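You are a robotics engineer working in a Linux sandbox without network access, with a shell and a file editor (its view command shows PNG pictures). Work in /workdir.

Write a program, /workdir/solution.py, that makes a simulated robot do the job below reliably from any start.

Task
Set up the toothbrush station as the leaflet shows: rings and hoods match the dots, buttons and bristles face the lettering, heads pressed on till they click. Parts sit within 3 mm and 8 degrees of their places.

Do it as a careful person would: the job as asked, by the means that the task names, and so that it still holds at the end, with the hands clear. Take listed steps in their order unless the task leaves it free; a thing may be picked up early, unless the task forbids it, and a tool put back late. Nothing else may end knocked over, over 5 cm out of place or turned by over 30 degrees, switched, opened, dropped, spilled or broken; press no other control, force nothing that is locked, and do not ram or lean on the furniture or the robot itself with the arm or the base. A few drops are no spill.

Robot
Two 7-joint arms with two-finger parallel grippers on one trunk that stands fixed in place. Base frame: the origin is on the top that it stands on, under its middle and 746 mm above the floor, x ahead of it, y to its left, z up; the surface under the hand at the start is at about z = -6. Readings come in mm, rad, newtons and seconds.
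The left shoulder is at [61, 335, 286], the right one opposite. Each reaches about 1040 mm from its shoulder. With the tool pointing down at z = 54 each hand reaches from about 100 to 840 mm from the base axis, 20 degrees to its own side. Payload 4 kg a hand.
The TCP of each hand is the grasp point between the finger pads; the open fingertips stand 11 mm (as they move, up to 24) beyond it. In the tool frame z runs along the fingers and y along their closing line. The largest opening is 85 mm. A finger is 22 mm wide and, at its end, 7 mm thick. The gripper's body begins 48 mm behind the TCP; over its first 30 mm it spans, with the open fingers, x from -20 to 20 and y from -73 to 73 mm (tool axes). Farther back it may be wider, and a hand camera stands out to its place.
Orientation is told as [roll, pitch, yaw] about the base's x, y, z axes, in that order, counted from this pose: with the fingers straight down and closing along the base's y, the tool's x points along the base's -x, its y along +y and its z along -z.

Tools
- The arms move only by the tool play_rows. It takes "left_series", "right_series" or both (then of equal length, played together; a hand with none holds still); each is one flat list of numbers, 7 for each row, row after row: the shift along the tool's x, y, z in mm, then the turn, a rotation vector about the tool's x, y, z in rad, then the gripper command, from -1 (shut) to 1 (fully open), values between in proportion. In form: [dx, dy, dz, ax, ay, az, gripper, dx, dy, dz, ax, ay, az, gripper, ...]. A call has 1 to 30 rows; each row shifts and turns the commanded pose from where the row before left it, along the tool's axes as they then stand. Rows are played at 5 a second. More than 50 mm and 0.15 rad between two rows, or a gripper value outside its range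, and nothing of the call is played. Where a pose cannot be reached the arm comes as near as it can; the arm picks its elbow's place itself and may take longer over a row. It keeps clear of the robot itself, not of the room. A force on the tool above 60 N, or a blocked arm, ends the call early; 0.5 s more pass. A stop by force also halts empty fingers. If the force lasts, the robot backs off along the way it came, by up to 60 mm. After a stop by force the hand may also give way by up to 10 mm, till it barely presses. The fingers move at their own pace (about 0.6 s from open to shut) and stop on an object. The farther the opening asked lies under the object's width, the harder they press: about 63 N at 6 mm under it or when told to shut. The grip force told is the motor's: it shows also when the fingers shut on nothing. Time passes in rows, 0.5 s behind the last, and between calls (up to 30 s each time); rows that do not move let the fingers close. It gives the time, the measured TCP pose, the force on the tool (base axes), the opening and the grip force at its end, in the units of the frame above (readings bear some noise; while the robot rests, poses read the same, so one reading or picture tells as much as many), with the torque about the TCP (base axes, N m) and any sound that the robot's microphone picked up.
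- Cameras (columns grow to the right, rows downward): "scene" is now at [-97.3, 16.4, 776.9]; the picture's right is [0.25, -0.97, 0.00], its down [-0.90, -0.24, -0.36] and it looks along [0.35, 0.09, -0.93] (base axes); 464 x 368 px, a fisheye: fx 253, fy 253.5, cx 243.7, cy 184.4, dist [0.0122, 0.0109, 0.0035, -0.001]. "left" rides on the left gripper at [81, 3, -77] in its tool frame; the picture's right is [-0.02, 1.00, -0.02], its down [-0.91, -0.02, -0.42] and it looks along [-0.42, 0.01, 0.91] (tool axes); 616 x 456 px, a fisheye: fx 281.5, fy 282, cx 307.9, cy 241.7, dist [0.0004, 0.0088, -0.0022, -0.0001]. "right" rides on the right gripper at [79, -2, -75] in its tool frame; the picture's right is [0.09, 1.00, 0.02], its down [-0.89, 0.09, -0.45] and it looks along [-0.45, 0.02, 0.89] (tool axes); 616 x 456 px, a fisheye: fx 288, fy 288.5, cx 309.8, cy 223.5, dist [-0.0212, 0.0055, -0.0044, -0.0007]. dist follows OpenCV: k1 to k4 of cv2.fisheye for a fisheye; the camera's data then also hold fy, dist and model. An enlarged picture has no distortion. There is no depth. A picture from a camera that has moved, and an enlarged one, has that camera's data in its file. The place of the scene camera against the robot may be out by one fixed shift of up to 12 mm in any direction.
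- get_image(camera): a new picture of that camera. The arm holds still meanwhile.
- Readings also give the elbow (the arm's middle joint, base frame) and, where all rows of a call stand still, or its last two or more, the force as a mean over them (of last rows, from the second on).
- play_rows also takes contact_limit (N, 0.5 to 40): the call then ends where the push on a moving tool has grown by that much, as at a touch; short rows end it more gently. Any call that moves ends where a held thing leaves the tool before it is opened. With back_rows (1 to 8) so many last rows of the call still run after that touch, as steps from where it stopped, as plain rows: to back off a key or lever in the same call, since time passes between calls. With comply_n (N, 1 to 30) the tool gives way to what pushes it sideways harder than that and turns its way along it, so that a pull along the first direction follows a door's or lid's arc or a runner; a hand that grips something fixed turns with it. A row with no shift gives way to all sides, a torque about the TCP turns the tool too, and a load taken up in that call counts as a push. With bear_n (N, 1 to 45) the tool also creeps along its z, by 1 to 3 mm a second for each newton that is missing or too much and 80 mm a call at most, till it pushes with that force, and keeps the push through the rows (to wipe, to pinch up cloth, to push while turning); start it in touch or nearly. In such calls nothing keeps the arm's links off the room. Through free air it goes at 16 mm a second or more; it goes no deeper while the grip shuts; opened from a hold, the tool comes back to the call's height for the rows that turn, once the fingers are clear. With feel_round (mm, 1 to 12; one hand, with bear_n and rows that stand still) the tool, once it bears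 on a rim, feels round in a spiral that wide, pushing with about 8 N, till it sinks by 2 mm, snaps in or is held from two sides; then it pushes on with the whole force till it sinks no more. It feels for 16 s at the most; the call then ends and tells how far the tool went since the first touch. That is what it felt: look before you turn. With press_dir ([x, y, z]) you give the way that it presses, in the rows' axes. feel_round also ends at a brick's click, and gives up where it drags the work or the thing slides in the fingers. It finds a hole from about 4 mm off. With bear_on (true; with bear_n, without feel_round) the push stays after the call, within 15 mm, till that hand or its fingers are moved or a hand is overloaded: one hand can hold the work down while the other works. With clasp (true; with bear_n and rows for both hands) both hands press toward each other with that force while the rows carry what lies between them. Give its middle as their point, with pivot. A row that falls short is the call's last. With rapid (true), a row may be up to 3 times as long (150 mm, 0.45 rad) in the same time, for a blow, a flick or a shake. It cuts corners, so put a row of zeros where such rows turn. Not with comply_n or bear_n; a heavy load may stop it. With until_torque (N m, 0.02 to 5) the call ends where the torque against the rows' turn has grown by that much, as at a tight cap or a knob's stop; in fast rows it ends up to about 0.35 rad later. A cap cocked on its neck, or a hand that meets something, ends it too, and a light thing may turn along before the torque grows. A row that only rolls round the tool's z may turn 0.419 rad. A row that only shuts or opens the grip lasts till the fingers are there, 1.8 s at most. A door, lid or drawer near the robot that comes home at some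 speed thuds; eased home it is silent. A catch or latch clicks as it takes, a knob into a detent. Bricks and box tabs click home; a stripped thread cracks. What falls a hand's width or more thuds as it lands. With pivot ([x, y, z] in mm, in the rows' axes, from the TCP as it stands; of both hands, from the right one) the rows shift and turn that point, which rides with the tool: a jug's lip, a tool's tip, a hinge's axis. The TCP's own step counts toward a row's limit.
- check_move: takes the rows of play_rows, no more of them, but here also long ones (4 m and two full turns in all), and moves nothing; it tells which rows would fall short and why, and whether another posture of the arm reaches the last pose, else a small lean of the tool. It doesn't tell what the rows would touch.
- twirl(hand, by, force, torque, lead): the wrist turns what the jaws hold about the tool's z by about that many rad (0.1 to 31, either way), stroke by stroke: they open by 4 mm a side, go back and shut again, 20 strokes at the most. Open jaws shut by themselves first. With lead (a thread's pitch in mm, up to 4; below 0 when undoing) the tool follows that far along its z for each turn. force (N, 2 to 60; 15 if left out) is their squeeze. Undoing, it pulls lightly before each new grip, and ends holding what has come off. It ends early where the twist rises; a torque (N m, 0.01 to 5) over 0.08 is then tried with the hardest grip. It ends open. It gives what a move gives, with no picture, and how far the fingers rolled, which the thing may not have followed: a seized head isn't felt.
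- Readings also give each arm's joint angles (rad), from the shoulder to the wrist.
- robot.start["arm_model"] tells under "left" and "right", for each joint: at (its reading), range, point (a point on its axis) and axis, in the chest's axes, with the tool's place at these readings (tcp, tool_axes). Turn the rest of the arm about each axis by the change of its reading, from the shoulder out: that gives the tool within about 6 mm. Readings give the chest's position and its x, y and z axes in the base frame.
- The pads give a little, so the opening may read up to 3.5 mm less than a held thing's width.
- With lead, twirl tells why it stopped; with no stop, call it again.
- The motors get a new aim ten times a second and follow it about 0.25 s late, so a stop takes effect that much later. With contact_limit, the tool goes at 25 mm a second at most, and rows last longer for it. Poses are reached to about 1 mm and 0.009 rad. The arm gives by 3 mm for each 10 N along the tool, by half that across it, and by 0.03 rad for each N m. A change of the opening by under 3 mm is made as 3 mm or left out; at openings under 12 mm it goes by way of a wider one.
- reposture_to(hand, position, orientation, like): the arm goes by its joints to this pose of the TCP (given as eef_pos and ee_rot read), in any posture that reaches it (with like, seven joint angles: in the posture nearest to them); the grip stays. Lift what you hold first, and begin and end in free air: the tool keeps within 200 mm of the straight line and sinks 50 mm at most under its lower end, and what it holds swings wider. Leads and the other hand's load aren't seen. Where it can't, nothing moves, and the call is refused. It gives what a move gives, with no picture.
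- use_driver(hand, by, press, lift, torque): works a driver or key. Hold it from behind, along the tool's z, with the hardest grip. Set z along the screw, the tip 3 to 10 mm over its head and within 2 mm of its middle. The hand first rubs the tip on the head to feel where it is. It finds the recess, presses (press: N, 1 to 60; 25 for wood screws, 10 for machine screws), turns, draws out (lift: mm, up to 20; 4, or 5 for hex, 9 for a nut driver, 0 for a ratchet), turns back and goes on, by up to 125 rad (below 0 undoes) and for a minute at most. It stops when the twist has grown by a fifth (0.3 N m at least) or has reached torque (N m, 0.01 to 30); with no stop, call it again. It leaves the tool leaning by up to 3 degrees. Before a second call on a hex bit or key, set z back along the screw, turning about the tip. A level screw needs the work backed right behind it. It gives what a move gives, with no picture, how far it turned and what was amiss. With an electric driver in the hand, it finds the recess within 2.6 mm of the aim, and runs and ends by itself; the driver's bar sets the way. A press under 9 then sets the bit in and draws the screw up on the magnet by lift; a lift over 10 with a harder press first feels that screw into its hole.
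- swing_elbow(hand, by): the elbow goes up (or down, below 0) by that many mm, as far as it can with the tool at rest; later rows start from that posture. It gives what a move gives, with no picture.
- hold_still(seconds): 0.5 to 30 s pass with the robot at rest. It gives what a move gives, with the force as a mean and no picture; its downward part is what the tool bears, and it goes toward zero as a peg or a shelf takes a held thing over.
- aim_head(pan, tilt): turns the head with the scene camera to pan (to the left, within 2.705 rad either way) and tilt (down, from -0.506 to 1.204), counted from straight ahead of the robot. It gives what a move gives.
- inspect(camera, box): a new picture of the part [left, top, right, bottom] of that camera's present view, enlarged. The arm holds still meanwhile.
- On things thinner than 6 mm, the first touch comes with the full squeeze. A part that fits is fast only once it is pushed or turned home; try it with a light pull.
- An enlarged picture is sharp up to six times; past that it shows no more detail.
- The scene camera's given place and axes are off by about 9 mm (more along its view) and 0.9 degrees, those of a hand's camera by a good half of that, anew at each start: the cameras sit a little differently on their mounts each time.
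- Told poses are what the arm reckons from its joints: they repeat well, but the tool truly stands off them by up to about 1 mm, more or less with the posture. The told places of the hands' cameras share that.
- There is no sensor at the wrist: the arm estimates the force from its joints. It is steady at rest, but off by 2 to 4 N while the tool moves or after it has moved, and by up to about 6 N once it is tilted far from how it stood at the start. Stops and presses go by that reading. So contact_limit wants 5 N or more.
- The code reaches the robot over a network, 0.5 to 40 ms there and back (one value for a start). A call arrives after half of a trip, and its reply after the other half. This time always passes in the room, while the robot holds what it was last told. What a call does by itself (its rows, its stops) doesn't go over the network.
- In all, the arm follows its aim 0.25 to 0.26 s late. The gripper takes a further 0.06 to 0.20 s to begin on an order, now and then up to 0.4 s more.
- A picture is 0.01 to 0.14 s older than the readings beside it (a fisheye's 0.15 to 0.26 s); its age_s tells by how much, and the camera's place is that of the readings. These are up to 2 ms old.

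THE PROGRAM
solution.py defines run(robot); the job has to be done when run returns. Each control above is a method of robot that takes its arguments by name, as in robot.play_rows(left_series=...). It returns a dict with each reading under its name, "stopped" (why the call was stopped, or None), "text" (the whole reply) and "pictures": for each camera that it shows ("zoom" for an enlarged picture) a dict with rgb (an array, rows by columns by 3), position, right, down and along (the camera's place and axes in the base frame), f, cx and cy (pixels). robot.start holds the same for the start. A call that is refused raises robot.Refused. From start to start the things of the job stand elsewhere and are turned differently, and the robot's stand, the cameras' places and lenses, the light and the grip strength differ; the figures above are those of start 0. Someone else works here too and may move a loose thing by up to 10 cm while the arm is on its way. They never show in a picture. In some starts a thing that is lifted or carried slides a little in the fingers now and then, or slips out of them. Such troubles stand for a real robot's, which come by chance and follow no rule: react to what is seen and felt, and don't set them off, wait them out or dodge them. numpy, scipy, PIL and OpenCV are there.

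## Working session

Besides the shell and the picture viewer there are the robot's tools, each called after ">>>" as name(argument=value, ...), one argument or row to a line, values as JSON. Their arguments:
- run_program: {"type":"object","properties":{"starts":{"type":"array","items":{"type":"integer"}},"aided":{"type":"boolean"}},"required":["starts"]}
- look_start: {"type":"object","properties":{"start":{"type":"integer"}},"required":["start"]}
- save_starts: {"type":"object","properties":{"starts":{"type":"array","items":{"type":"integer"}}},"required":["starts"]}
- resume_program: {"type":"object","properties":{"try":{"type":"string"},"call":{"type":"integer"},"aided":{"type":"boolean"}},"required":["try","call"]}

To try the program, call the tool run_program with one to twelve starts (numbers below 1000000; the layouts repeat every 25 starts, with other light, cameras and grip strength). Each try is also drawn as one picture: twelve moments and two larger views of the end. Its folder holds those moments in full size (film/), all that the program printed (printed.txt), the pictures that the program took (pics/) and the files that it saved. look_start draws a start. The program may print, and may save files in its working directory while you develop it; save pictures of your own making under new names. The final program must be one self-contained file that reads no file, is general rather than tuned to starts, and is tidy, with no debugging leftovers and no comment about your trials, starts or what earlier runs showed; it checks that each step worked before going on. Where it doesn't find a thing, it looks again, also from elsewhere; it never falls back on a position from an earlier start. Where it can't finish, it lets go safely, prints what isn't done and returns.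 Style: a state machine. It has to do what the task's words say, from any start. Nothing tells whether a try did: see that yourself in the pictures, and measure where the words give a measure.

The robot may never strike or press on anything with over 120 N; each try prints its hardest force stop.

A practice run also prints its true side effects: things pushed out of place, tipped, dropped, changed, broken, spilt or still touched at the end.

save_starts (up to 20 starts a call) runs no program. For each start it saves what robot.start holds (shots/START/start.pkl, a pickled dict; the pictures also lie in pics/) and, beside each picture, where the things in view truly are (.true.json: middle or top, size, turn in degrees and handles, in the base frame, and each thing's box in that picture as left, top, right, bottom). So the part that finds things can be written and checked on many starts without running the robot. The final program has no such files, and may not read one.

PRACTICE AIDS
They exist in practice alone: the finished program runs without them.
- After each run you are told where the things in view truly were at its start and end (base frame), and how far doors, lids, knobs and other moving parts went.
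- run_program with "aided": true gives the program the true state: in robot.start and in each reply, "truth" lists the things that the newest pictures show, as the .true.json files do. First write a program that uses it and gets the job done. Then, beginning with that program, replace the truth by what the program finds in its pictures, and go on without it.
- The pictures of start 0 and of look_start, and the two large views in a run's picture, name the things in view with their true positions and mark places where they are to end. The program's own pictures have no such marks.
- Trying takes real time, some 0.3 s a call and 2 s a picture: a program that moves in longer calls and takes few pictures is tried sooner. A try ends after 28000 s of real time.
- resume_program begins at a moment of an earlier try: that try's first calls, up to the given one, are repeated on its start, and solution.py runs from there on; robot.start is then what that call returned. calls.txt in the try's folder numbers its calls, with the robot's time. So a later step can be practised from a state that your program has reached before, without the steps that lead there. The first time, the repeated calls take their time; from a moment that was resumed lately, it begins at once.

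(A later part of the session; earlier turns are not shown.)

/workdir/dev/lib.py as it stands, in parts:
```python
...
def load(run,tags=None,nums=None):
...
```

```bash
cd /workdir && for s in 28 26; do grep -E '^( \*|==|!!|wall)|REFUSED' runs/017_start$s/log.txt | sed 's/  */ /g' | cut -c1-190; done; grep -B8 -A6 '!! EXC' runs/017_start28/log.txt | sed 's/  */ /g' | cut -c1-420 | head -24
```

```text
== timer left cost 1.8 tilt 0.00 0.00 w 22.3 36 grasp [ 0. 0. 73.53] (457.8 293.2 -2.5 | 0.0° lean 0.0°) cpu 0.3
 * track timer True [-2.13 0.35 0.08] 0.0° [0.84 0.86] TRUTH-err [-0.3 -0.4 0.1] -0.0° tilt 0
 * track timer True [0.64 0.08 0.68] 0.0° [0.95 0.84] TRUTH-err [ 0.2 -0.3 0.8] -0.0° tilt 0
 * inhand timer foot [ 0.16 -0.65 0.45] rot [-0.08 0.17 -0. ] [0.59 0.73] [0.92 0.69] TRUTH-err [-0.1 -1.1 0.4] -0.0° tilt 0
 * host station [-0.76 0.58 -0.23] 0.0° [0.87 0. ] 
 * insert timer [ 0.55 -0.79 1.03] RELEASE clicks 0
 * track timer True [ 0.88 -0.05 0.61] -0.0° [0.85 0.88] TRUTH-err [ 0.1 -0.5 0.5] -0.0° tilt 0
== tray left cost 5.6 tilt 0.00 0.00 w 29.4 43 grasp [ 0. 0. 46.12] (14.9 -192.6 -2.6 | 71.0° lean 0.0°) cpu 0.1
 * track tray True [-1.92 -0.25 -0.02] -0.1° [0.62 0.77] TRUTH-err [ 2. 6.1 -0.8] -0.1° tilt 0
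 * track tray True [-0.53 -0.93 -0.55] 0.0° [0.73 0.81] TRUTH-err [ 1.4 5.2 -1.3] -0.1° tilt 0
 * inhand tray foot [-3.65 -0.42 1.27] rot [ 0.21 -5.43 0.37] [0.58 0.91] [0.74 0.91] TRUTH-err [ 1.2 5.3 -0.4] -0.6° tilt 0
 * host station [-1.05 -0.61 -0.31] -0.0° [0.77 0. ] 
 * insert tray [-0.02 0.17 19.14] AIM clicks 0
 * inhand tray foot [-1.42 -0.03 2.49] rot [-0.01 -2.34 -0.4 ] [0.6 0.89] [0.71 0.89] TRUTH-err [ 1.3 5.1 -0.6] -0.6° tilt 1
 * host station [-0.71 -0.72 -0.03] -0.0° [0.77 0. ] 
 * insert tray [ 0.36 -0.6 17.56] AIM clicks 0
 * inhand tray foot [-1.32 -0.09 1.53] rot [ 0.04 0.19 -0.52] [0.6 0.9] [0.72 0.92] TRUTH-err [ 1.1 4.9 -1. ] -0.6° tilt 2
 * host station [-0.68 -0.78 -0.23] -0.0° [0.76 0. ] 
 * insert tray [ 0.03 -0.74 17.26] RELEASE clicks 0
 * track tray True [-0.07 0.57 0.66] -0.4° [0.78 0.91] TRUTH-err [ 0.5 5.4 -10.1] -0.7° tilt 12
== beaker left cost 1.8 tilt 0.00 0.00 w 49.8 64 grasp [ 0. 0. 71.47] (352.7 234.9 -2.5 | 0.0° lean 0.0°) cpu 0.4
 * track beaker True [-1.12 -0.24 -0.11] 0.0° [0.84 0.53] TRUTH-err [ 0.6 -0.4 -0.3] -0.0° tilt 0
 * track beaker True [-0.41 -0.26 -1.25] 0.0° [0.95 0.61] TRUTH-err [ 0.1 -0.6 -1.6] -0.0° tilt 0
 * inhand beaker foot [ 0.01 -0.86 -0.54] rot [ 0.24 -0.13 0. ] [0.6 0.67] [0.9 0.68] TRUTH-err [-0.4 -0.8 -2. ] 0.0° tilt 0
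 * host station [-0.63 0.63 -0.09] 0.0° [0.89 0. ] 
 * insert beaker [ 0.39 -0.5 -1.66] RELEASE clicks 0
 * track beaker True [ 0.85 0.41 -1.11] 0.0° [0.94 0.79] TRUTH-err [-0.3 -0.4 -1.3] -0.0° tilt 0
== beaker right cost 3.7 tilt 0.25 0.25 w 49.8 64 grasp [ 2.49 0. 71.16] (103.5 224.8 -2.8 | 0.0° lean 0.0°) cpu 0.3
 * track beaker True [ 1.52 -0.32 -0.02] 0.0° [0.89 0.46] TRUTH-err [ 2. 0.5 -0.5] 0.0° tilt 0
 * track beaker True [-0.29 0.16 0.6 ] 0.0° [0.92 0.54] TRUTH-err [1.7 0.7 0.1] 0.0° tilt 0
 * inhand beaker foot [-1.12 -1.44 0.37] rot [ 0.37 -0.75 -0. ] [0.47 0.62] [0.86 0.72] TRUTH-err [-0.3 -1. 0.3] -0.0° tilt 1
 * host station [0.4 0.43 0.41] -0.0° [0.86 0. ] 
 * insert beaker [-0.3 0.75 0.12] RELEASE clicks 0
 * track beaker True [ 0.8 -0.51 -0.2 ] -0.0° [0.86 0.84] TRUTH-err [ 1.2 -0.6 0.1] -0.0° tilt 0
== handle left cost 2.5 tilt 0.00 0.00 w 24.2 38 grasp [ 0. 0. 113.43] (243.6 193.0 3.1 | -20.0° lean 0.0°) cpu 1.3
 * track handle True [-1.18 -0.36 -0.01] -0.5° [0.86 0.91] TRUTH-err [ 0.4 -0.3 -0.1] -1.4° tilt 0
 * track handle True [ 0.07 -0.46 -0.16] -0.2° [0.92 0.93] TRUTH-err [ 0.4 -0.8 -0.2] -1.6° tilt 0
 * inhand handle foot [ 0.29 -2.87 -0.71] rot [ 1.39 0.73 -0.22] [0.56 0.69] [0.86 0.76] TRUTH-err [-0. -1.9 -1.5] -0.2° tilt 2
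 * host station [-0.87 0.98 -0.77] 0.0° [0.7 0. ] 
 * insert handle [-0.87 -0.3 19.46] AIM clicks 0
 * inhand handle foot [ 0.32 -2.79 -0.19] rot [ 1.48 0.69 -0.42] [0.55 0.68] [0.87 0.78] TRUTH-err [-0.5 -1.3 -1.8] -0.2° tilt 2
 * host station [-0.81 0.64 -1.09] 0.1° [0.69 0. ] 
 * insert handle [-0.86 -0.76 -0.11] RELEASE clicks 0
 * track handle True [-0.52 0.04 0.23] -1.7° [0.91 0.92] TRUTH-err [-0.1 -0.8 -1.4] -2.0° tilt 0
== handle left cost 7.4 tilt 0.00 0.00 w 22.1 36 grasp [ 0. 0. 133.06] (271.2 346.7 3.1 | 6.9° lean 0.0°) cpu 0.8
 * track handle True [ 0.27 -0.19 -0.07] -2.9° [0.74 0.87] TRUTH-err [ 1.5 0.6 -0.1] 3.0° tilt 0
 * track handle True [-0.15 1.37 -1.37] -3.6° [0.78 0.9 ] TRUTH-err [ 1.2 1.7 -1.5] -0.7° tilt 0
 * inhand handle foot [0.86 2.11 0.3 ] rot [-1.38 1.56 0.78] [0.37 0.78] [0.71 0.87] TRUTH-err [ 2.2 -2.6 -3.9] -1.2° tilt 2
 * host station [-0.11 -0.54 -0.01] 0.1° [0.79 0. ] 
 * insert handle [ 0.45 -0.92 -3.63] RELEASE clicks 0
 * track handle True [ 0.37 0.13 -1.1 ] -1.9° [0.76 0.9 ] TRUTH-err [ 1.8 -2. -1.6] -3.1° tilt 0
== handle left cost 6.8 tilt 0.00 0.00 w 22.1 36 grasp [ 0. 0. 133.06] (261.8 295.5 3.3 | -10.5° lean 0.0°) cpu 0.6
 * track handle True [-0.55 -0.57 0.03] -5.3° [0.9 0.9] TRUTH-err [ 0.3 -0.1 0.2] -1.8° tilt 0
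 * track handle True [0.16 0.23 0.27] -1.5° [0.89 0.93] TRUTH-err [0.3 0.1 0.4] -3.2° tilt 0
 REFUSED reposture_to it found no way there; nothing moved
!! EXC Refused ['it found no way there; nothing moved']
 REFUSED reposture_to it found no way there; nothing moved
!! EXC Refused ['it found no way there; nothing moved']
 REFUSED reposture_to it found no way there; nothing moved
!! EXC Refused ['it found no way there; nothing moved']
 REFUSED reposture_to it found no way there; nothing moved
!! EXC Refused ['it found no way there; nothing moved']
 REFUSED reposture_to it found no way there; nothing moved
!! EXC Refused ['it found no way there; nothing moved']
 REFUSED reposture_to it found no way there; nothing moved
!! EXC Refused ['it found no way there; nothing moved']
 REFUSED reposture_to it found no way there; nothing moved
!! EXC Refused ['it found no way there; nothing moved']
 REFUSED reposture_to it found no way there; nothing moved
!! EXC Refused ['it found no way there; nothing moved']
 REFUSED reposture_to it found no way there; nothing moved
!! EXC Refused ['it found no way there; nothing moved']
 REFUSED reposture_to it found no way there; nothing moved
!! EXC Refused ['it found no way there; nothing moved']
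 REFUSED reposture_to it found no way there; nothing moved
!! EXC Refused ['it found no way there; nothing moved']
 REFUSED reposture_to it found no way there; nothing moved
!! EXC Refused ['it found no way there; nothing moved']
wall 302.62142300605774 cpu 37.751012639
== timer left cost 2.2 tilt 0.00 0.00 w 24.2 38 grasp [ 0. 0. 78.43] (411.3 175.6 -1.9 | 0.0° lean 0.0°) cpu 0.3
 * track timer True [0.07 0.9 0.08] 0.0° [0.83 0.88] TRUTH-err [0.4 0.5 0.4] -0.0° tilt 0
 * track timer True [0.21 0.08 0.43] -0.0° [0.95 0.87] TRUTH-err [0.6 0.7 0.9] -0.0° tilt 0
 * inhand timer foot [0.17 0.31 0.34] rot [-0.03 -0.31 0. ] [0.66 0.74] [0.96 0.72] TRUTH-err [0.8 0.3 1.4] -0.0° tilt 0
 * host station [ 0.37 0.11 -0.28] 0.0° [0.88 0. ] 
 * insert timer [ 0.37 -0.19 1.04] RELEASE clicks 0
 * track timer True [ 0.5 -0.38 0.62] -0.0° [0.88 0.91] TRUTH-err [0.4 0.2 0.3] -0.0° tilt 0
== tray right cost 2.5 tilt 0.00 0.00 w 31.8 46 grasp [ 0. 0. 48.68] (409.3 -485.0 -2.5 | 22.0° lean 0.0°) cpu 0.2
 * track tray True [-0.16 0.17 -0.02] -0.0° [0.81 0.93] TRUTH-err [ 0.1 0.1 -0.3] -0.0° tilt 0
 * track tray True [-0.35 -0.23 -0.06] 0.1° [0.86 0.85] TRUTH-err [-0.3 -0.1 -0.4] 0.1° tilt 0
 * inhand tray foot [-0.07 0.04 -0.22] rot [-0.05 -0.03 0.11] [0.79 0.77] [0.82 0.78] TRUTH-err [ 0.4 -0.1 -0.6] 0.5° tilt 0
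 * host station [ 0.74 -0.34 0.3 ] -0.0° [0.71 0. ] 
 * insert tray [-0. -0.56 -0.29] RELEASE clicks 0
 * track tray True [-0.78 -0.33 -0.48] -0.3° [0.79 0.84] TRUTH-err [-0.3 -0.7 -0.3] 0.1° tilt 0
== beaker left cost 3.7 tilt 0.25 0.25 w 53.9 68 grasp [-2.3 0. 75.48] (436.4 270.2 -2.7 | 0.0° lean 0.0°) cpu 0.7
 * track beaker True [ 0.46 -0.08 0.02] 0.0° [0.94 0.75] TRUTH-err [-0.1 -0.9 -0.4] -0.0° tilt 0
 * track beaker True [-0.15 0.38 -0.95] 0.0° [0.91 0.7 ] TRUTH-err [-0.3 -0.5 -1.3] -0.0° tilt 0
 * inhand beaker foot [ 0.56 0.13 -0.1 ] rot [ 0.09 -0.2 -0. ] [0.56 0.76] [0.85 0.75] TRUTH-err [-0.5 0.2 -1.2] -0.0° tilt 0
 * host station [0. 0.22 0.15] 0.0° [0.89 0. ] 
 * insert beaker [ 0.6 -0.31 -1.5 ] RELEASE clicks 0
 * track beaker True [ 1.15 -1.12 -1.71] -0.0° [0.86 0.92] TRUTH-err [ 0.1 -0.7 -1.5] -0.0° tilt 0
== beaker left cost 1.8 tilt 0.00 0.00 w 53.9 68 grasp [ 0. 0. 75.77] (389.3 72.3 -2.5 | 0.0° lean 0.0°) cpu 0.1
 * track beaker True [ 0.89 0.04 -0.25] 0.0° [0.88 0.69] TRUTH-err [ 0.2 -0.6 -0.4] 0.0° tilt 0
 * track beaker True [-0.68 0.1 -0.8 ] 0.0° [0.93 0.71] TRUTH-err [-0.5 -0.5 -1.2] 0.0° tilt 0
 * inhand beaker foot [ 0.12 0.31 -0.54] rot [-0.09 -0.41 -0. ] [0.8 0.85] [0.89 0.82] TRUTH-err [-0.7 0.2 -1.6] 0.0° tilt 0
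 * host station [ 0.06 -0.14 -0.06] -0.0° [0.89 0. ] 
 * insert beaker [-0.72 -0.23 -1.29] RELEASE clicks 0
 * track beaker True [-0.36 -0.77 -1.09] 0.0° [0.9 0.89] TRUTH-err [-0. 0.1 -1.1] -0.0° tilt 0
== handle left cost 2.9 tilt 0.00 0.00 w 26.2 40 grasp [ 0. 0. 121.61] (304.7 147.6 3.9 | -3.3° lean 0.0°) cpu 1.5
 * track handle True [-0.28 0.14 -0.08] 3.1° [0.78 0.91] TRUTH-err [-0.6 -0.2 -0.1] 4.8° tilt 0
 * track handle True [-0.18 0.9 -1. ] 0.4° [0.78 0.91] TRUTH-err [-0.6 0.4 -1.1] 5.2° tilt 0
 * inhand handle foot [-1.03 0.63 1.61] rot [-0.48 1.11 1.21] [0.52 0.83] [0.73 0.86] TRUTH-err [-0.7 -0.3 -1.2] 6.0° tilt 0
 * host station [-0.22 0.32 -0.4 ] 0.1° [0.75 0. ] 
 * insert handle [ 0.35 -0.1 -0.61] RELEASE clicks 0
 * track handle True [ 1.7 0.04 -0.74] -3.1° [0.74 0.92] TRUTH-err [ 1.1 0.2 -1.3] 3.4° tilt 0
== handle left cost 2.7 tilt 0.00 0.00 w 29.2 43 grasp [ 0. 0. 121.4] (319.2 259.5 4.0 | 82.3° lean 0.0°) cpu 0.3
 * track handle True [ 1.18 -0.04 -0. ] 0.4° [0.9 0.92] TRUTH-err [0.4 0.5 0. ] -0.3° tilt 0
 * track handle True [-0.04 -0.16 -0.16] -0.0° [0.9 0.93] TRUTH-err [ 0.3 0.3 -0.1] -0.3° tilt 0
 REFUSED reposture_to it found no way there; nothing moved
!! EXC Refused ['it found no way there; nothing moved']
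 REFUSED reposture_to it found no way there; nothing moved
!! EXC Refused ['it found no way there; nothing moved']
 REFUSED reposture_to it found no way there; nothing moved
!! EXC Refused ['it found no way there; nothing moved']
 REFUSED reposture_to it found no way there; nothing moved
!! EXC Refused ['it found no way there; nothing moved']
 REFUSED reposture_to it found no way there; nothing moved
!! EXC Refused ['it found no way there; nothing moved']
 REFUSED reposture_to it found no way there; nothing moved
!! EXC Refused ['it found no way there; nothing moved']
 REFUSED reposture_to it found no way there; nothing moved
!! EXC Refused ['it found no way there; nothing moved']
 REFUSED reposture_to it found no way there; nothing moved
!! EXC Refused ['it found no way there; nothing moved']
 REFUSED reposture_to it found no way there; nothing moved
!! EXC Refused ['it found no way there; nothing moved']
 REFUSED reposture_to it found no way there; nothing moved
!! EXC Refused ['it found no way there; nothing moved']
 REFUSED reposture_to it found no way there; nothing moved
!! EXC Refused ['it found no way there; nothing moved']
 REFUSED reposture_to it found no way there; nothing moved
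!! EXC Refused ['it found no way there; nothing moved']
wall 247.3596224784851 cpu 36.310171726
>> LIFT #212
 #213 341.6 play 4 l [263.6, 295.8, 135.6] [-0.009, -0.002, -1.874] F [-5.2, -1.6, 40.3] Tz 0.13 o 21.6 42.8 q [1.1, 0.1, 1.0, 2.5, -0.1, 0.6, -1.2] 
 #214 349.9 play 16 l [264.0, 293.9, 133.2] [0.007, 0.005, -1.752] F [-0.4, 3.7, 27.6] Tz 0.24 o 22.0 44.9 q [-1.0, 0.5, -1.5, 2.5, 0.7, 0.8, -2.5] 
 #215 350.8 play 2 l [261.3, 295.2, 137.0] [-0.007, 0.004, -1.754] F [1.8, 0.5, -0.5] Tz 0.13 o 22.0 44.4 q [-1.0, 0.5, -1.5, 2.4, 0.7, 0.8, -2.4] 
 #216 352.1 play 4 l [261.4, 295.2, 167.1] [-0.007, 0.004, -1.753] F [0.7, 1.0, -1.5] Tz -0.02 o 22.0 44.8 q [-1.1, 0.5, -1.7, 2.4, 0.6, 0.9, -2.4] 
>> CARRY #216
 #217 353.4 play 4 l [261.4, 295.1, 331.2] [-0.007, 0.004, -1.753] F [1.3, 0.8, -2.2] Tz 0.12 o 22.0 44.4 q [-1.4, 0.5, -2.2, 2.0, 0.4, 1.5, -2.3] 
 REFUSED reposture_to it found no way there; nothing moved
!! EXC Refused ['it found no way there; nothing moved']
>> RECOVER #217
>> FINISH #217
 #218 354.1 play 1 l [261.3, 295.6, 331.0] [-0.005, 0.003, -1.752] F [0.9, 0.7, -1.5] Tz 0.14 o 22.0 44.8 q [-1.4, 0.5, -2.2, 2.0, 0.4, 1.5, -2.3] 
 REFUSED reposture_to it found no way there; nothing moved
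!! EXC Refused ['it found no way there; nothing moved']
>> RECOVER #218
>> FINISH #218
 #219 354.8 play 1 l [261.3, 295.6, 331.0] [-0.005, 0.003, -1.752] F [1.0, 0.6, -1.8] Tz 0.14 o 22.0 44.5 q [-1.4, 0.5, -2.2, 2.0, 0.4, 1.5, -2.3] 
 REFUSED reposture_to it found no way there; nothing moved
!! EXC Refused ['it found no way there; nothing moved']
>> RECOVER #219
>> FINISH #219
 #220 355.5 play 1 l [261.3, 295.6, 331.0] [-0.005, 0.003, -1.752] F [0.8, 0.6, -1.8] Tz 0.15 o 22.0 45.0 q [-1.4, 0.5, -2.2, 2.0, 0.4, 1.5, -2.3] 
 REFUSED reposture_to it found no way there; nothing moved
!! EXC Refused ['it found no way there; nothing moved']
```

```bash
cd /workdir && python - <<'E'
import pickle,numpy as np
s=pickle.load(open('shots/0/start.pkl','rb')); print(np.round(s['arm_model']['left']['range'],2).tolist())
E
grep -E '#(20[5-9]|21[0-2]) ' runs/017_start28/log.txt | grep -v look | sed 's/  */ /g' | cut -c1-200;  grep -B22 -m1 '!! EXC' runs/017_start26/log.txt | grep '#.*play' | sed 's/  */ /g' | cut -c1-200; ls runs/009_start1 runs/009_start1/pics | head -40 | tr '\n' ' '; ls pics
```

```text
[[-3.05, 3.05], [-2.2, 2.2], [-3.05, 3.05], [0.03, 2.53], [-3.05, 3.05], [-2.04, 2.04], [-3.05, 3.05]]
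 #205 331.1 play 30 l [315.8, 218.1, 197.4] [0.0, 0.0, -3.046] F [0.9, 1.1, 0.9] Tz 0.06 o 36.0 0.1 q [1.2, 0.1, 0.9, 2.2, -0.1, 0.9, -0.4] 
 #206 334.2 play 13 l [262.0, 295.5, 197.5] [0.003, -0.004, -1.758] F [1.2, -0.2, 0.0] Tz 0.05 o 36.0 0.1 q [1.1, -0.2, 0.8, 2.4, 0.2, 0.9, -1.8] 
 #208 335.4 play 3 l [261.6, 295.5, 184.0] [0.003, -0.003, -1.843] F [1.1, 0.5, 0.7] Tz 0.29 o 36.0 0.1 q [1.1, -0.1, 0.8, 2.4, 0.1, 0.8, -1.6] 
 #210 336.1 play 1 l [261.5, 294.8, 182.8] [0.002, 0.002, -1.875] F [1.4, 0.7, 0.5] Tz 0.33 o 36.0 0.0 q [1.1, -0.1, 0.8, 2.4, 0.1, 0.8, -1.6] 
 #211 338.6 play 10 {'contact_limit': 8} l [261.4, 296.0, 136.2] [0.0, 0.002, -1.875] F [1.1, 0.3, 1.5] Tz 0.08 o 36.0 0.1 q [1.0, 0.1, 0.9, 2.5, -0.1, 0.6, -1.3] 
 #212 340.2 play 1 l [261.2, 296.1, 136.4] [-0.002, 0.002, -1.875] F [1.0, -0.1, 0.8] Tz 0.14 o 21.6 43.9 q [1.0, 0.1, 0.9, 2.5, -0.1, 0.6, -1.3] 
 #169 267.0 play 3 l [294.7, -233.7, 330.1] [-0.004, 0.0, -0.15] F [2.0, -0.3, 0.6] Tz 0.06 o 43.3 0.2 q [1.0, 0.8, -0.6, 0.6, 0.4, 1.8, 2.0] 
 #171 275.9 play 30 l [387.8, 143.8, 209.8] [0.002, 0.006, -3.0] F [1.2, 0.3, -0.7] Tz 0.02 o 43.3 0.0 q [1.2, 0.3, 0.9, 1.9, -0.3, 1.0, -0.3] 
 #172 279.0 play 13 l [320.1, 259.9, 209.5] [0.003, -0.002, -1.705] F [-0.2, -0.8, -1.1] Tz -0.01 o 43.3 0.0 q [1.7, 0.1, 1.5, 2.2, -0.1, 0.9, -1.5] 
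 #174 280.2 play 3 l [320.6, 259.2, 195.3] [0.004, -0.002, -1.698] F [0.4, 0.3, 0.1] Tz 0.09 o 43.3 0.1 q [1.5, 0.2, 1.4, 2.2, -0.2, 0.9, -1.4] 
 #176 281.0 play 1 l [320.6, 259.0, 196.2] [0.004, -0.002, -1.698] F [0.8, 0.9, -0.5] Tz 0.06 o 43.3 0.0 q [1.5, 0.2, 1.4, 2.2, -0.2, 0.9, -1.4] 
 #177 284.5 play 15 {'contact_limit': 8} l [320.2, 259.8, 125.5] [-0.007, 0.007, -1.698] F [0.2, 1.0, 0.6] Tz 0.02 o 43.3 0.1 q [1.2, 0.4, 1.1, 2.3, -0.5, 0.7, -1.1] 
 #178 286.2 play 1 l [320.1, 259.7, 125.6] [-0.009, 0.005, -1.698] F [0.3, 0.7, 0.6] Tz 0.02 o 29.3 73.4 q [1.2, 0.4, 1.1, 2.3, -0.5, 0.7, -1.1] 
 #179 287.5 play 4 l [320.1, 259.8, 155.8] [-0.009, 0.005, -1.698] F [0.0, 1.5, -2.6] Tz 0.04 o 29.3 73.3 q [1.3, 0.3, 1.3, 2.3, -0.4, 0.8, -1.2] 
 #180 290.2 play 4 l [319.5, 260.7, 329.1] [-0.002, 0.002, -1.698] F [0.5, -0.1, -3.0] Tz 0.1 o 29.3 73.2 q [2.1, 0.3, 2.2, 1.9, -0.2, 1.4, -1.3] 
runs/009_start1: calls.txt film film.png pics printed.txt solution.py v001_pano.pkl v002_pano.pkl v003_pano.pkl v004_pano.pkl v005_pano.pkl  runs/009_start1/pics: 000_left.json 000_left.png 000_right.json 000_right.png 000_scene.json 000_scene.png 002_scene.json 002_scene.png 004_scene.json 004_scene.png 006_scene.json 006_scene.png 008_scene.json 008_scene.png 010_scene.json 010_scene.png a.png
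b.png
m_scene.png
s0.png
s1.png
```

```bash
cd /workdir && wc -l src/*.py dev/*.py && cat src/a_geometry.py src/b_shapes.py
```

```text
   123 src/a_geometry.py
   156 src/b_shapes.py
   119 src/c_view.py
   113 src/d_station.py
   126 src/e_fit.py
   115 src/f_find.py
    56 src/g_hand.py
   158 src/h_arm.py
   159 src/i_plan.py
   129 src/j_scene.py
   340 src/k_job.py
    75 dev/base0.py
    52 dev/cal1.py
    33 dev/e1.py
    30 dev/e2.py
    31 dev/e3.py
    40 dev/e4.py
   108 dev/e5.py
     4 dev/e6.py
    16 dev/e7.py
    24 dev/e8.py
    87 dev/hook.py
    57 dev/lib.py
    35 dev/meas.py
    14 dev/meas2.py
    12 dev/meas3.py
     9 dev/pk.py
     3 dev/show.py
    28 dev/t1.py
    20 dev/t10.py
    15 dev/t11.py
     8 dev/t12.py
    39 dev/t13.py
    30 dev/t14.py
     7 dev/t15.py
     9 dev/t2.py
     7 dev/t3.py
    11 dev/t4.py
     6 dev/t5.py
    10 dev/t6.py
    10 dev/t7.py
     9 dev/t8.py
    11 dev/t9.py
  2444 total
"""Sets up the toothbrush station: timer and tray, beakers, handles, rings, heads, hoods.

Lengths are in mm, angles in rad, poses are 4x4 matrices in the base frame. A part's own frame
has its origin in the middle of its foot, z up and its front (button, bristles) toward -y.
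"""
import collections
import copy
import enum
import functools
import itertools

import cv2
import numpy as np
from scipy.optimize import least_squares
from scipy.spatial import ConvexHull
from scipy.spatial.transform import Rotation

# ---------------------------------------------------------------- geometry

X, Y, Z = np.eye(3)
QUARTER = np.pi / 2


def turn(vector):
    """The pose that turns by a rotation vector."""
    pose = np.eye(4)
    pose[:3, :3] = cv2.Rodrigues(np.array(vector, float))[0]
    return pose


def shift(vector):
    pose = np.eye(4)
    pose[:3, 3] = vector
    return pose


def standing(position, yaw=0.0):
    return shift(position) @ turn(Z * yaw)


def at_height(pose, z):
    return shift(Z * (z - pose[2, 3])) @ pose


def inverse(pose):
    back = np.eye(4)
    back[:3, :3] = pose[:3, :3].T
    back[:3, 3] = -pose[:3, 3] @ pose[:3, :3]
    return back


def apply(pose, points):
    return np.asarray(points, float) @ pose[:3, :3].T + pose[:3, 3]


def rotvec(pose):
    return Rotation.from_matrix(pose[:3, :3]).as_rotvec()


def heading(vector):
    return float(np.arctan2(vector[1], vector[0]))


def yaw_of(pose):
    return heading(pose[:, 0])


def lean_of(pose):
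    return float(np.arccos(np.clip(pose[2, 2], -1, 1)))


def wrap(angle, period=2 * np.pi):
    return (angle + period / 2) % period - period / 2


def norm(vectors):
    return np.linalg.norm(vectors, axis=-1)


def unit(vectors):
    return vectors / np.maximum(norm(vectors), 1e-9)[..., None]


def outline(z, half_x, half_y=None, corner=None, at=(0.0, 0.0), steps=7):
    """Points round a level rounded rectangle; round a circle if only half_x is given."""
    if half_y is None:
        half_y = corner = half_x
    points = []
    for quarter, (sx, sy) in enumerate(((1, 1), (-1, 1), (-1, -1), (1, -1))):
        for angle in (quarter + np.linspace(0, 1, steps + 1)) * np.pi / 2:
            points.append((at[0] + sx * (half_x - corner) + corner * np.cos(angle),
                           at[1] + sy * (half_y - corner) + corner * np.sin(angle), z))
    points = np.array(points)
    return points[norm(points - np.roll(points, 1, 0)) > 1e-6]


def corners(xs, ys, zs):
    return np.array(list(itertools.product(xs, ys, zs)), float)


def ball(centre, radius):
    """Points all round a centre."""
    return centre + radius * unit(corners((-1, 0, 1), (-1, 0, 1), (-1, 0, 1)))


def grid(xs, ys, z):
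    """Points of a level plane, indexed [y, x]."""
    gx, gy = np.meshgrid(xs, ys)
    return np.stack([gx, gy, np.full(gx.shape, float(z))], -1)


def peaks(score, radius, floor, most):
    """Indices of the highest local maxima of a map, the best first."""
    score = score.astype(np.float32)
    size = 2 * radius + 1
    top = (score >= cv2.dilate(score, np.ones((size, size), np.uint8))) & (score > floor)
    found = []
    for index in np.argwhere(top)[np.argsort(-score[top])]:
        if all(np.abs(index - other).max() > radius for other in found):
            found.append(index)
            if len(found) == most:
                break
    return [tuple(index) for index in found]
# ---------------------------------------------------------------- the parts' shapes


class Solid:
    """A convex body of one paint."""

    def __init__(self, paint, *points, planes=None):
        self.paint = paint
        self.points = np.vstack(points)
        self.planes = np.unique(ConvexHull(self.points).equations.round(5), axis=0) if planes is None else planes

    def moved(self, pose):
        return Solid(self.paint, apply(pose, self.points), planes=self.planes @ inverse(pose))

    def scaled(self, scale):
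        return Solid(self.paint, self.points * scale, planes=self.planes * [1, 1, 1, scale])

    def skin(self, spacing):
        """Points all over the surface."""
        patches = [self.points]
        for triangle in self.points[ConvexHull(self.points).simplices]:
            count = int(2 * norm(triangle - np.roll(triangle, 1, 0)).max() / spacing) + 1
            weights = [(i, j, count - i - j) for i in range(count + 1) for j in range(count + 1 - i)]
            patches.append(np.array(weights) @ triangle / count)
        points = np.vstack(patches)
        return points[np.unique((points // spacing).astype(int), axis=0, return_index=True)[1]]

    def hides(self, points, eye, margin=0.0):
        """Which points are out of the eye's sight behind this body, grown by margin."""
        height = points @ self.planes[:, :3].T + self.planes[:, 3] - margin
        rise = (eye - points) @ self.planes[:, :3].T
        rise[np.abs(rise) < 1e-9] = 1e-9
        crossing = -height / rise
        enter = np.where(rise < 0, crossing, 0.0).max(-1)
        leave = np.where(rise > 0, crossing, 1.0).min(-1)
        return np.maximum(enter, 0.0) < np.minimum(leave, 1.0)


class Shape:
    """Solids, and marks: closed curves on the surface, each with the direction that it faces."""

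    def __init__(self, solids, marks=()):
        self.solids = solids
        self.marks = marks
        self.points = np.vstack([solid.points for solid in solids])
        self.middle = (self.points.min(0) + self.points.max(0)) / 2
        self.radius = norm(self.points - self.middle).max()

    def scaled(self, scale):
        return Shape([solid.scaled(scale) for solid in self.solids],
                     [(curve * scale, facing) for curve, facing in self.marks])


def lathe(paint, *profile):
    """A round solid through (z, radius) sections."""
    return Solid(paint, *(outline(z, radius) for z, radius in profile))


def loft(paint, *sections):
    """A solid through (z, half x, half y, corner radius) sections."""
    return Solid(paint, *(outline(*section, steps=4) for section in sections))


def on_front(y, z, *size):
    """A mark on a face that looks toward -y."""
    return outline(y, *size, at=(0, z))[:, [0, 2, 1]], -Y


STATION_TOP = 34.0
WELL_FLOOR = 12.0
COLUMNS = (-75.0, -25.0, 25.0, 75.0)
SOCKET_Y = 28.0
DOTS = np.array([(x, -2.0, STATION_TOP + 0.4) for x in COLUMNS])
DOT_RADIUS = 7.5
WELLS = ([("timer", (72, -37), (14.1,)), ("tray", (-30, -37), (57, 18, 10))]
         + [("beaker", (x, 0), (26.5,)) for x in (135, -135)]
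         + [("handle", (x, SOCKET_Y), (15.1, 16.6, 9.1)) for x in COLUMNS[::-1]])
OWN_SIZE = ("leaflet", "board")
SYMMETRY = {"timer": 24, "beaker": 24, "ring": 24, "tray": 2, "hood": 2, "rack": 2, "board": 2,
            "handle": 1, "head": 1, "station": 1, "leaflet": 1}
RACK_SOCKETS = np.array([(x, 0.0, 6.0) for x in (-84, -28, 28, 84)])

SHAPES = {
    "timer": Shape([lathe("pink", (0, 11), (1, 12), (13, 12), (13.7, 11.3)),
                    lathe("pink", (58.3, 11.3), (59, 12), (71, 12), (72, 11)),
                    lathe("pink", (13.7, 8), (24, 8), (36, 1)), lathe("pink", (36, 1), (48, 8), (58.3, 8))],
                   [(outline(72, 11), Z)]),
    "tray": Shape([loft("black", (34, 53, 13.8, 6.4), (34.1, 53, 13.8, 6.4)),
                   loft("steel", (0, 53, 14.5, 7), (34, 55, 15.8, 8.3))]),
    "beaker": Shape([lathe("cream", (0, 21.7), (2, 23.2), (78, 27.1))], [(outline(78, 25.1), Z)]),
    "handle": Shape([loft("white", (0, 11, 12.5, 6), (2, 13, 14.5, 8), (101, 12.8, 14.5, 8), (126, 10.9, 12.4, 7.5),
                          (128, 10.3, 11.8, 7)),
                     lathe("collar", (128, 7), (135.7, 7), (137, 5.7)),
                     lathe("steel", (137, 2), (160, 2), (161, 1))],
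                    [on_front(-14.7, 68, 7, 28, 1), on_front(-15.5, 85, 5)]),
    "ring": Shape([lathe("own", (0, 10), (0.8, 10.7), (8.8, 10.7))], [(outline(8.8, 7.4), Z), (outline(0, 8), -Z)]),
    "head": Shape([lathe("white", (0, 8.5), (4, 8.5), (14, 6.4)),
                   lathe("white", (14, 6.4), (31, 5.4), (52, 3.3), (55, 3.3)),
                   loft("white", (55, 5, 2.8, 1), (56, 5.8, 3.5, 1.5), (76.3, 5.8, 3.5, 1.5), (77.3, 5, 2.8, 1)),
                   Solid("white", corners((-5.3, 5.3), (-12, -3), (56.5, 76)))]),
    "hood": Shape([loft("own", (0, 9.3, 10.9, 3.6), (27.2, 9.2, 10.8, 3.7), (29, 7.4, 9.1, 2))],
                  [(outline(0, 7, 8.8, 1.5), -Z)]),
    "station": Shape([loft("grey", (0, 170, 62, 3), (STATION_TOP, 170, 62, 3))],
                     [(outline(z, DOT_RADIUS, at=(x, y)), Z) for x, y, z in DOTS]
                     + [(outline(STATION_TOP, *size, at=at), Z) for _, at, size in WELLS]),
    "rack": Shape([loft("wood", (0, 117, 29, 1), (25, 117, 29, 1))],
                  [(outline(25, 16.5, 18, 4, at=at), Z) for at in RACK_SOCKETS]),
    "board": Shape([loft("wood", (0, 110, 75, 1), (10, 110, 75, 1))]),
    "leaflet": Shape([Solid("white", corners((-210, 210), (0, 4), [4]), corners((-210, 210), (149, 153), [261])),
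                      Solid("white", corners((-210, 210), (0, 186), (0, 4)))]),
}


class Thing:
    """A part or a piece of the surroundings, where it is believed to be."""

    def __init__(self, kind, scale, pose, colour=None):
        self.kind = kind
        self.scale = scale
        self.pose = pose
        self.colour = colour
        self.shape = SHAPES[kind].scaled(scale)
        self.paint = colour or self.shape.solids[0].paint

    def __str__(self):
        return f"{self.colour} {self.kind}" if self.colour else self.kind

    def at(self, pose):
        """The same thing at another pose."""
        twin = copy.copy(self)
        twin.pose = pose
        return twin

    def grown(self, share):
        return Thing(self.kind, self.scale * (1 + share), self.pose, self.colour) if share else self

    @property
    def middle(self):
        return apply(self.pose, self.shape.middle)

    @property
    def bottom(self):
        return self.points()[:, 2].min()

    @property
    def top(self):
        return self.points()[:, 2].max()

    def point(self, nominal):
        return apply(self.pose, np.asarray(nominal, float) * self.scale)

    def points(self):
        return apply(self.pose, self.shape.points)

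    def solids(self):
        return [solid.moved(self.pose) for solid in self.shape.solids]
```

```bash
cd /workdir && cat src/c_view.py src/d_station.py
```

```text
# ---------------------------------------------------------------- pictures

# Vivid paints: hue and its spread in degrees, least saturation.
HUES = {"red": (351, 22, 0.5), "yellow": (285, 13, 0.7), "green": (218, 33, 0.33), "blue": (126, 27, 0.38),
        "pink": (26, 17, 0.28), "wood": (310, 16, 0.33)}
# Pale paints: redness, blueness and their spread, range of brightness.
GREYS = {"white": (0.07, -0.06, 0.11, -1.0, 2.0), "cream": (0.11, -0.27, 0.17, -1.7, 2.0),
         "black": (0.05, -0.02, 0.17, -9.0, -0.8)}


def sample(image, pixels):
    """Interpolates an image at pixels[..., (column, row)]; zero outside of it."""
    flat = np.asarray(pixels, np.float32).reshape(-1, 2)
    count = len(flat)
    padded = np.zeros((count // 1024 + 1, 1024, 2), np.float32)
    padded.reshape(-1, 2)[:count] = np.clip(flat, -9, 9999)
    values = cv2.remap(image, padded, None, cv2.INTER_LINEAR).astype(np.float32)
    return values.reshape(-1, *image.shape[2:])[:count].reshape(np.shape(pixels)[:-1] + image.shape[2:])


def tone_of(rgb):
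    """Logarithmic colour: redness and blueness against green, and brightness."""
    level = np.log(np.asarray(rgb, np.float32) + 6)
    return np.stack([level[..., 0] - level[..., 1], level[..., 2] - level[..., 1], level.mean(-1)], -1)


def ramp(value, zero, one):
    return np.clip((value - zero) / (one - zero), 0, 1)


def likenesses(tone):
    """For each paint, how much tones look like it. They are counted from the tone of the station's top."""
    red, blue, light = cv2.split(tone)
    saturation, angle = cv2.cartToPolar(red, blue, angleInDegrees=True)
    for paint, (hue, spread, vivid) in HUES.items():
        off = 180 - np.abs(np.abs(angle - hue) - 180)
        yield paint, ramp(off, spread + 5, spread - 5) * ramp(saturation, 0.75 * vivid, 1.25 * vivid)
    for paint, (redness, blueness, spread, too_dark, too_light) in GREYS.items():
        yield paint, (ramp(cv2.magnitude(red - redness, blue - blueness), spread + 0.03, spread - 0.03)
                      * ramp(light, too_dark - 0.15, too_dark + 0.15) * ramp(light, too_light + 0.15, too_light - 0.15))


class Camera:
    """What is known of one camera: its lens, the errors of its mount and of its arm, its colour cast."""

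    def __init__(self, name, picture):
        self.name = name
        self.focal = np.array([picture["f"], picture["fy"]])
        self.centre = np.array([picture["cx"], picture["cy"]])
        self.distortion = np.array(picture["dist"])
        self.size = np.array(picture["rgb"].shape[1::-1])
        self.correction = np.eye(4)
        self.bias = np.zeros(3)
        self.white = np.zeros(3, np.float32)

    def box(self, points):
        """The square of the fisheye picture round points that are given in the camera's frame."""
        radial = np.maximum(norm(points[:, :2]), 1e-9)
        angle = np.minimum(np.arctan2(radial, points[:, 2]), 1.0)
        bent = angle * (1 + (angle[:, None] ** np.array([2, 4, 6, 8])) @ self.distortion)
        pixels = points[:, :2] * (bent / radial)[:, None] * self.focal + self.centre
        half = np.clip(np.ptp(pixels, axis=0).max() / 2, 30, self.size[1] / 2 - 20)
        middle = np.clip((pixels.min(0) + pixels.max(0)) / 2, half, self.size - half)
        return [float(v) for v in (*(middle - half), *(middle + half))]


def told_pose(picture):
    pose = shift(picture["position"])
    axes = np.array([picture["right"], picture["down"], picture["along"]]).T
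    pose[:3, :3] = Rotation.from_matrix(axes).as_matrix()
    return pose


class View:
    """An enlarged (pinhole) picture. screens are the solids of the robot that stand in it."""

    def __init__(self, camera, picture, screens=()):
        self.camera = camera
        self.told = told_pose(picture)
        self.focal = picture["f"]
        self.centre = np.array([picture["cx"], picture["cy"]])
        self.rgb = cv2.GaussianBlur(picture["rgb"], (0, 0), 0.8)
        self.size = np.array(self.rgb.shape[1::-1])
        self.screens = list(screens)
        self.settle()

    def settle(self):
        """Takes over what is now known of the camera."""
        self.pose = shift(self.camera.bias) @ self.told @ self.camera.correction
        self.eye = self.pose[:3, 3]
        lens = np.array([[self.focal, 0, self.centre[0]], [0, self.focal, self.centre[1]], [0, 0, 1]])
        self.matrix = lens @ inverse(self.pose)[:3]
        self.layers = {}

    def layer(self, paint):
        """How much each pixel looks like a paint, from 0 to 255; "clear" is 255 where no screen stands."""
        if not self.layers:
            clear = self.layers["clear"] = np.full(self.rgb.shape[:2], 255, np.uint8)
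            for solid in self.screens:
                cv2.fillConvexPoly(clear, cv2.convexHull(self.project(solid.points).astype(np.int32)), 0)
            for name, share in likenesses(tone_of(self.rgb) - self.camera.white):
                self.layers[name] = (share * clear).astype(np.uint8)
        return self.layers[paint]

    def share(self, paint, pixels):
        return sample(self.layer(paint), pixels) / 255

    def project(self, points):
        image = points @ self.matrix[:, :3].T + self.matrix[:, 3]
        return image[..., :2] / np.maximum(image[..., 2:], 1.0)

    def contains(self, pixels, margin=2):
        return ((pixels >= margin) & (pixels < self.size - 1 - margin)).all(-1)

    def shows(self, points):
        return self.share("clear", self.project(points)) > 0.5

    def pixels_per_mm(self, points):
        return self.focal / np.maximum(points @ self.matrix[2, :3] + self.matrix[2, 3], 1.0)
# ---------------------------------------------------------------- the station and the cameras' errors

DOT_TONES = {"red": (1.2, -0.1), "yellow": (0.3, -1.3), "green": (-0.8, -0.6), "blue": (-0.4, 0.5)}


def find_station(view, z):
    """Looks for the row of four coloured dots at about height z. Returns the station or None."""
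    step = 2.0
    plane = grid(np.arange(0, 640, step), np.arange(-500, 500, step), z)
    pixels = view.project(plane)
    tone = sample(tone_of(view.rgb), pixels)
    chroma = np.ascontiguousarray(tone[..., :2])
    spot = norm(cv2.GaussianBlur(chroma, (0, 0), 3 / step) - cv2.GaussianBlur(chroma, (0, 0), 8 / step))
    spot *= view.contains(pixels, 8)
    found = peaks(spot, 6, 0.12, 60)
    if len(found) < 4:
        return None
    spots = np.array([plane[index] for index in found])
    best = 0.03, None
    for first, last in itertools.permutations(spots, 2):
        scale = norm(last - first) / (COLUMNS[-1] - COLUMNS[0])
        if not 0.8 < scale < 1.2:
            continue
        gaps = norm(np.linspace(first, last, 4)[:, None] - spots)
        if gaps.min(1).max() > 4:
            continue
        pose = standing((first + last) / 2, heading(last - first)) @ shift(-DOTS.mean(0) * scale)
        station = Thing("station", scale, pose)

        def brightness(xs):
            points = station.point([(x, SOCKET_Y, STATION_TOP) for x in xs])
            return tone_of(sample(view.rgb, view.project(points)))[:, 2].mean()

        clearness = brightness((-50, 0, 50)) - brightness(COLUMNS)
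        if clearness > best[0]:
            best = clearness, station
    return best[1]


def read_dot(view, station, index, reach):
    """Where one dot shows within reach of its expected place: (pixel, tone against the top) or None."""
    step = 0.4
    span = np.arange(-(reach + DOT_RADIUS + 2), reach + DOT_RADIUS + 2, step)
    plane = station.point(grid(span, span, 0) + DOTS[index])
    pixels = view.project(plane)
    if not view.contains(pixels).all():
        return None
    rgb = sample(view.rgb, pixels)
    chroma = tone_of(rgb)[..., :2]
    chroma = chroma - np.median(chroma, (0, 1))
    vivid = cv2.GaussianBlur(norm(chroma), (0, 0), 1.5)
    middle = np.unravel_index(cv2.GaussianBlur(vivid, (0, 0), 4 / step).argmax(), vivid.shape)
    labels = cv2.connectedComponents((vivid > vivid[middle] / 2).astype(np.uint8))[1]
    blob = (labels == labels[middle]).astype(np.uint8)
    brush = cv2.getStructuringElement(cv2.MORPH_ELLIPSE, (11, 11))
    core, wide = cv2.erode(blob, brush) > 0, cv2.dilate(blob, brush)
    around = cv2.dilate(wide, np.ones((5, 5), np.uint8)) > wide
    if vivid[middle] < 0.25 or not core.any() or not around.any():
        return None
    dot, top = np.median(rgb[core], 0), np.median(rgb[around], 0)
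    across = dot - top * (dot @ top) / (top @ top)
    share = np.where(core, 1.0, np.clip((rgb @ across / (dot @ across) - 0.2) / 0.6, 0, 1) * wide)
    centre = (plane * share[..., None]).sum((0, 1)) / share.sum()
    disc = norm(plane - centre) < DOT_RADIUS * station.scale
    if np.abs(share - disc).sum() > 0.2 * disc.sum():
        return None
    return view.project(centre), (tone_of(dot) - tone_of(top))[:2]


def read_dots(views, station, reach):
    """All dots that show clearly, as (view, index, pixel, tone)."""
    seen = ((view, index, read_dot(view, station, index, reach)) for view in views for index in range(4))
    return [(view, index, *dot) for view, index, dot in seen if dot]


def calibrate(sightings, station):
    """Fits the cameras' errors to dots seen from many sides. Returns the station and the mean misfit in mm."""
    views = list(dict.fromkeys(view for view, *_ in sightings))
    cameras = list(dict.fromkeys(view.camera for view in views))
    spread = np.array([5.0, 5.0, 7.0, 0.012, 0.012, 0.012, 0.8, 0.8, 0.8])

    def misfit(x):
        for camera, error in zip(cameras, x[5:].reshape(-1, 9) * spread):
            camera.correction, camera.bias = shift(error[:3]) @ turn(error[3:6]), error[6:]
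        for view in views:
            view.settle()
        dots = apply(standing(x[:3], x[3]), DOTS * x[4])
        gaps = [(view.project(dots[index]) - pixel) / view.pixels_per_mm(dots[index])
                for view, index, pixel, _ in sightings]
        return np.concatenate(gaps + [0.4 * x[5:]])

    first = np.r_[station.pose[:3, 3], yaw_of(station.pose), station.scale, np.zeros(9 * len(cameras))]
    rough = least_squares(misfit, first, x_scale="jac").x
    best = least_squares(misfit, rough, x_scale="jac", loss="soft_l1", f_scale=0.6).x
    gaps = misfit(best)[:2 * len(sightings)].reshape(-1, 2)
    return Thing("station", best[4], standing(best[:3], best[3])), float(norm(gaps).mean())


def balance(views, station):
    """Takes the tone of the station's top as each camera's neutral."""
    top = station.point([(x, y, STATION_TOP) for x in (-100, -50, 0, 50, 100) for y in (-2, 54)])
    for camera in {view.camera for view in views}:
        tones = [tone_of(sample(view.rgb, view.project(top)))[view.shows(top)] for view in views if view.camera is camera]
        camera.white = np.median(np.vstack(tones), 0)
    for view in views:
        view.settle()


def dot_colours(sightings):
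    """The colours' names in the order of the station's columns."""
    tones = [np.median([tone for _, at, _, tone in sightings if at == index], 0) for index in range(4)]
    return max(itertools.permutations(DOT_TONES),
               key=lambda names: sum(unit(tone) @ unit(np.array(DOT_TONES[name])) for tone, name in zip(tones, names)))
```

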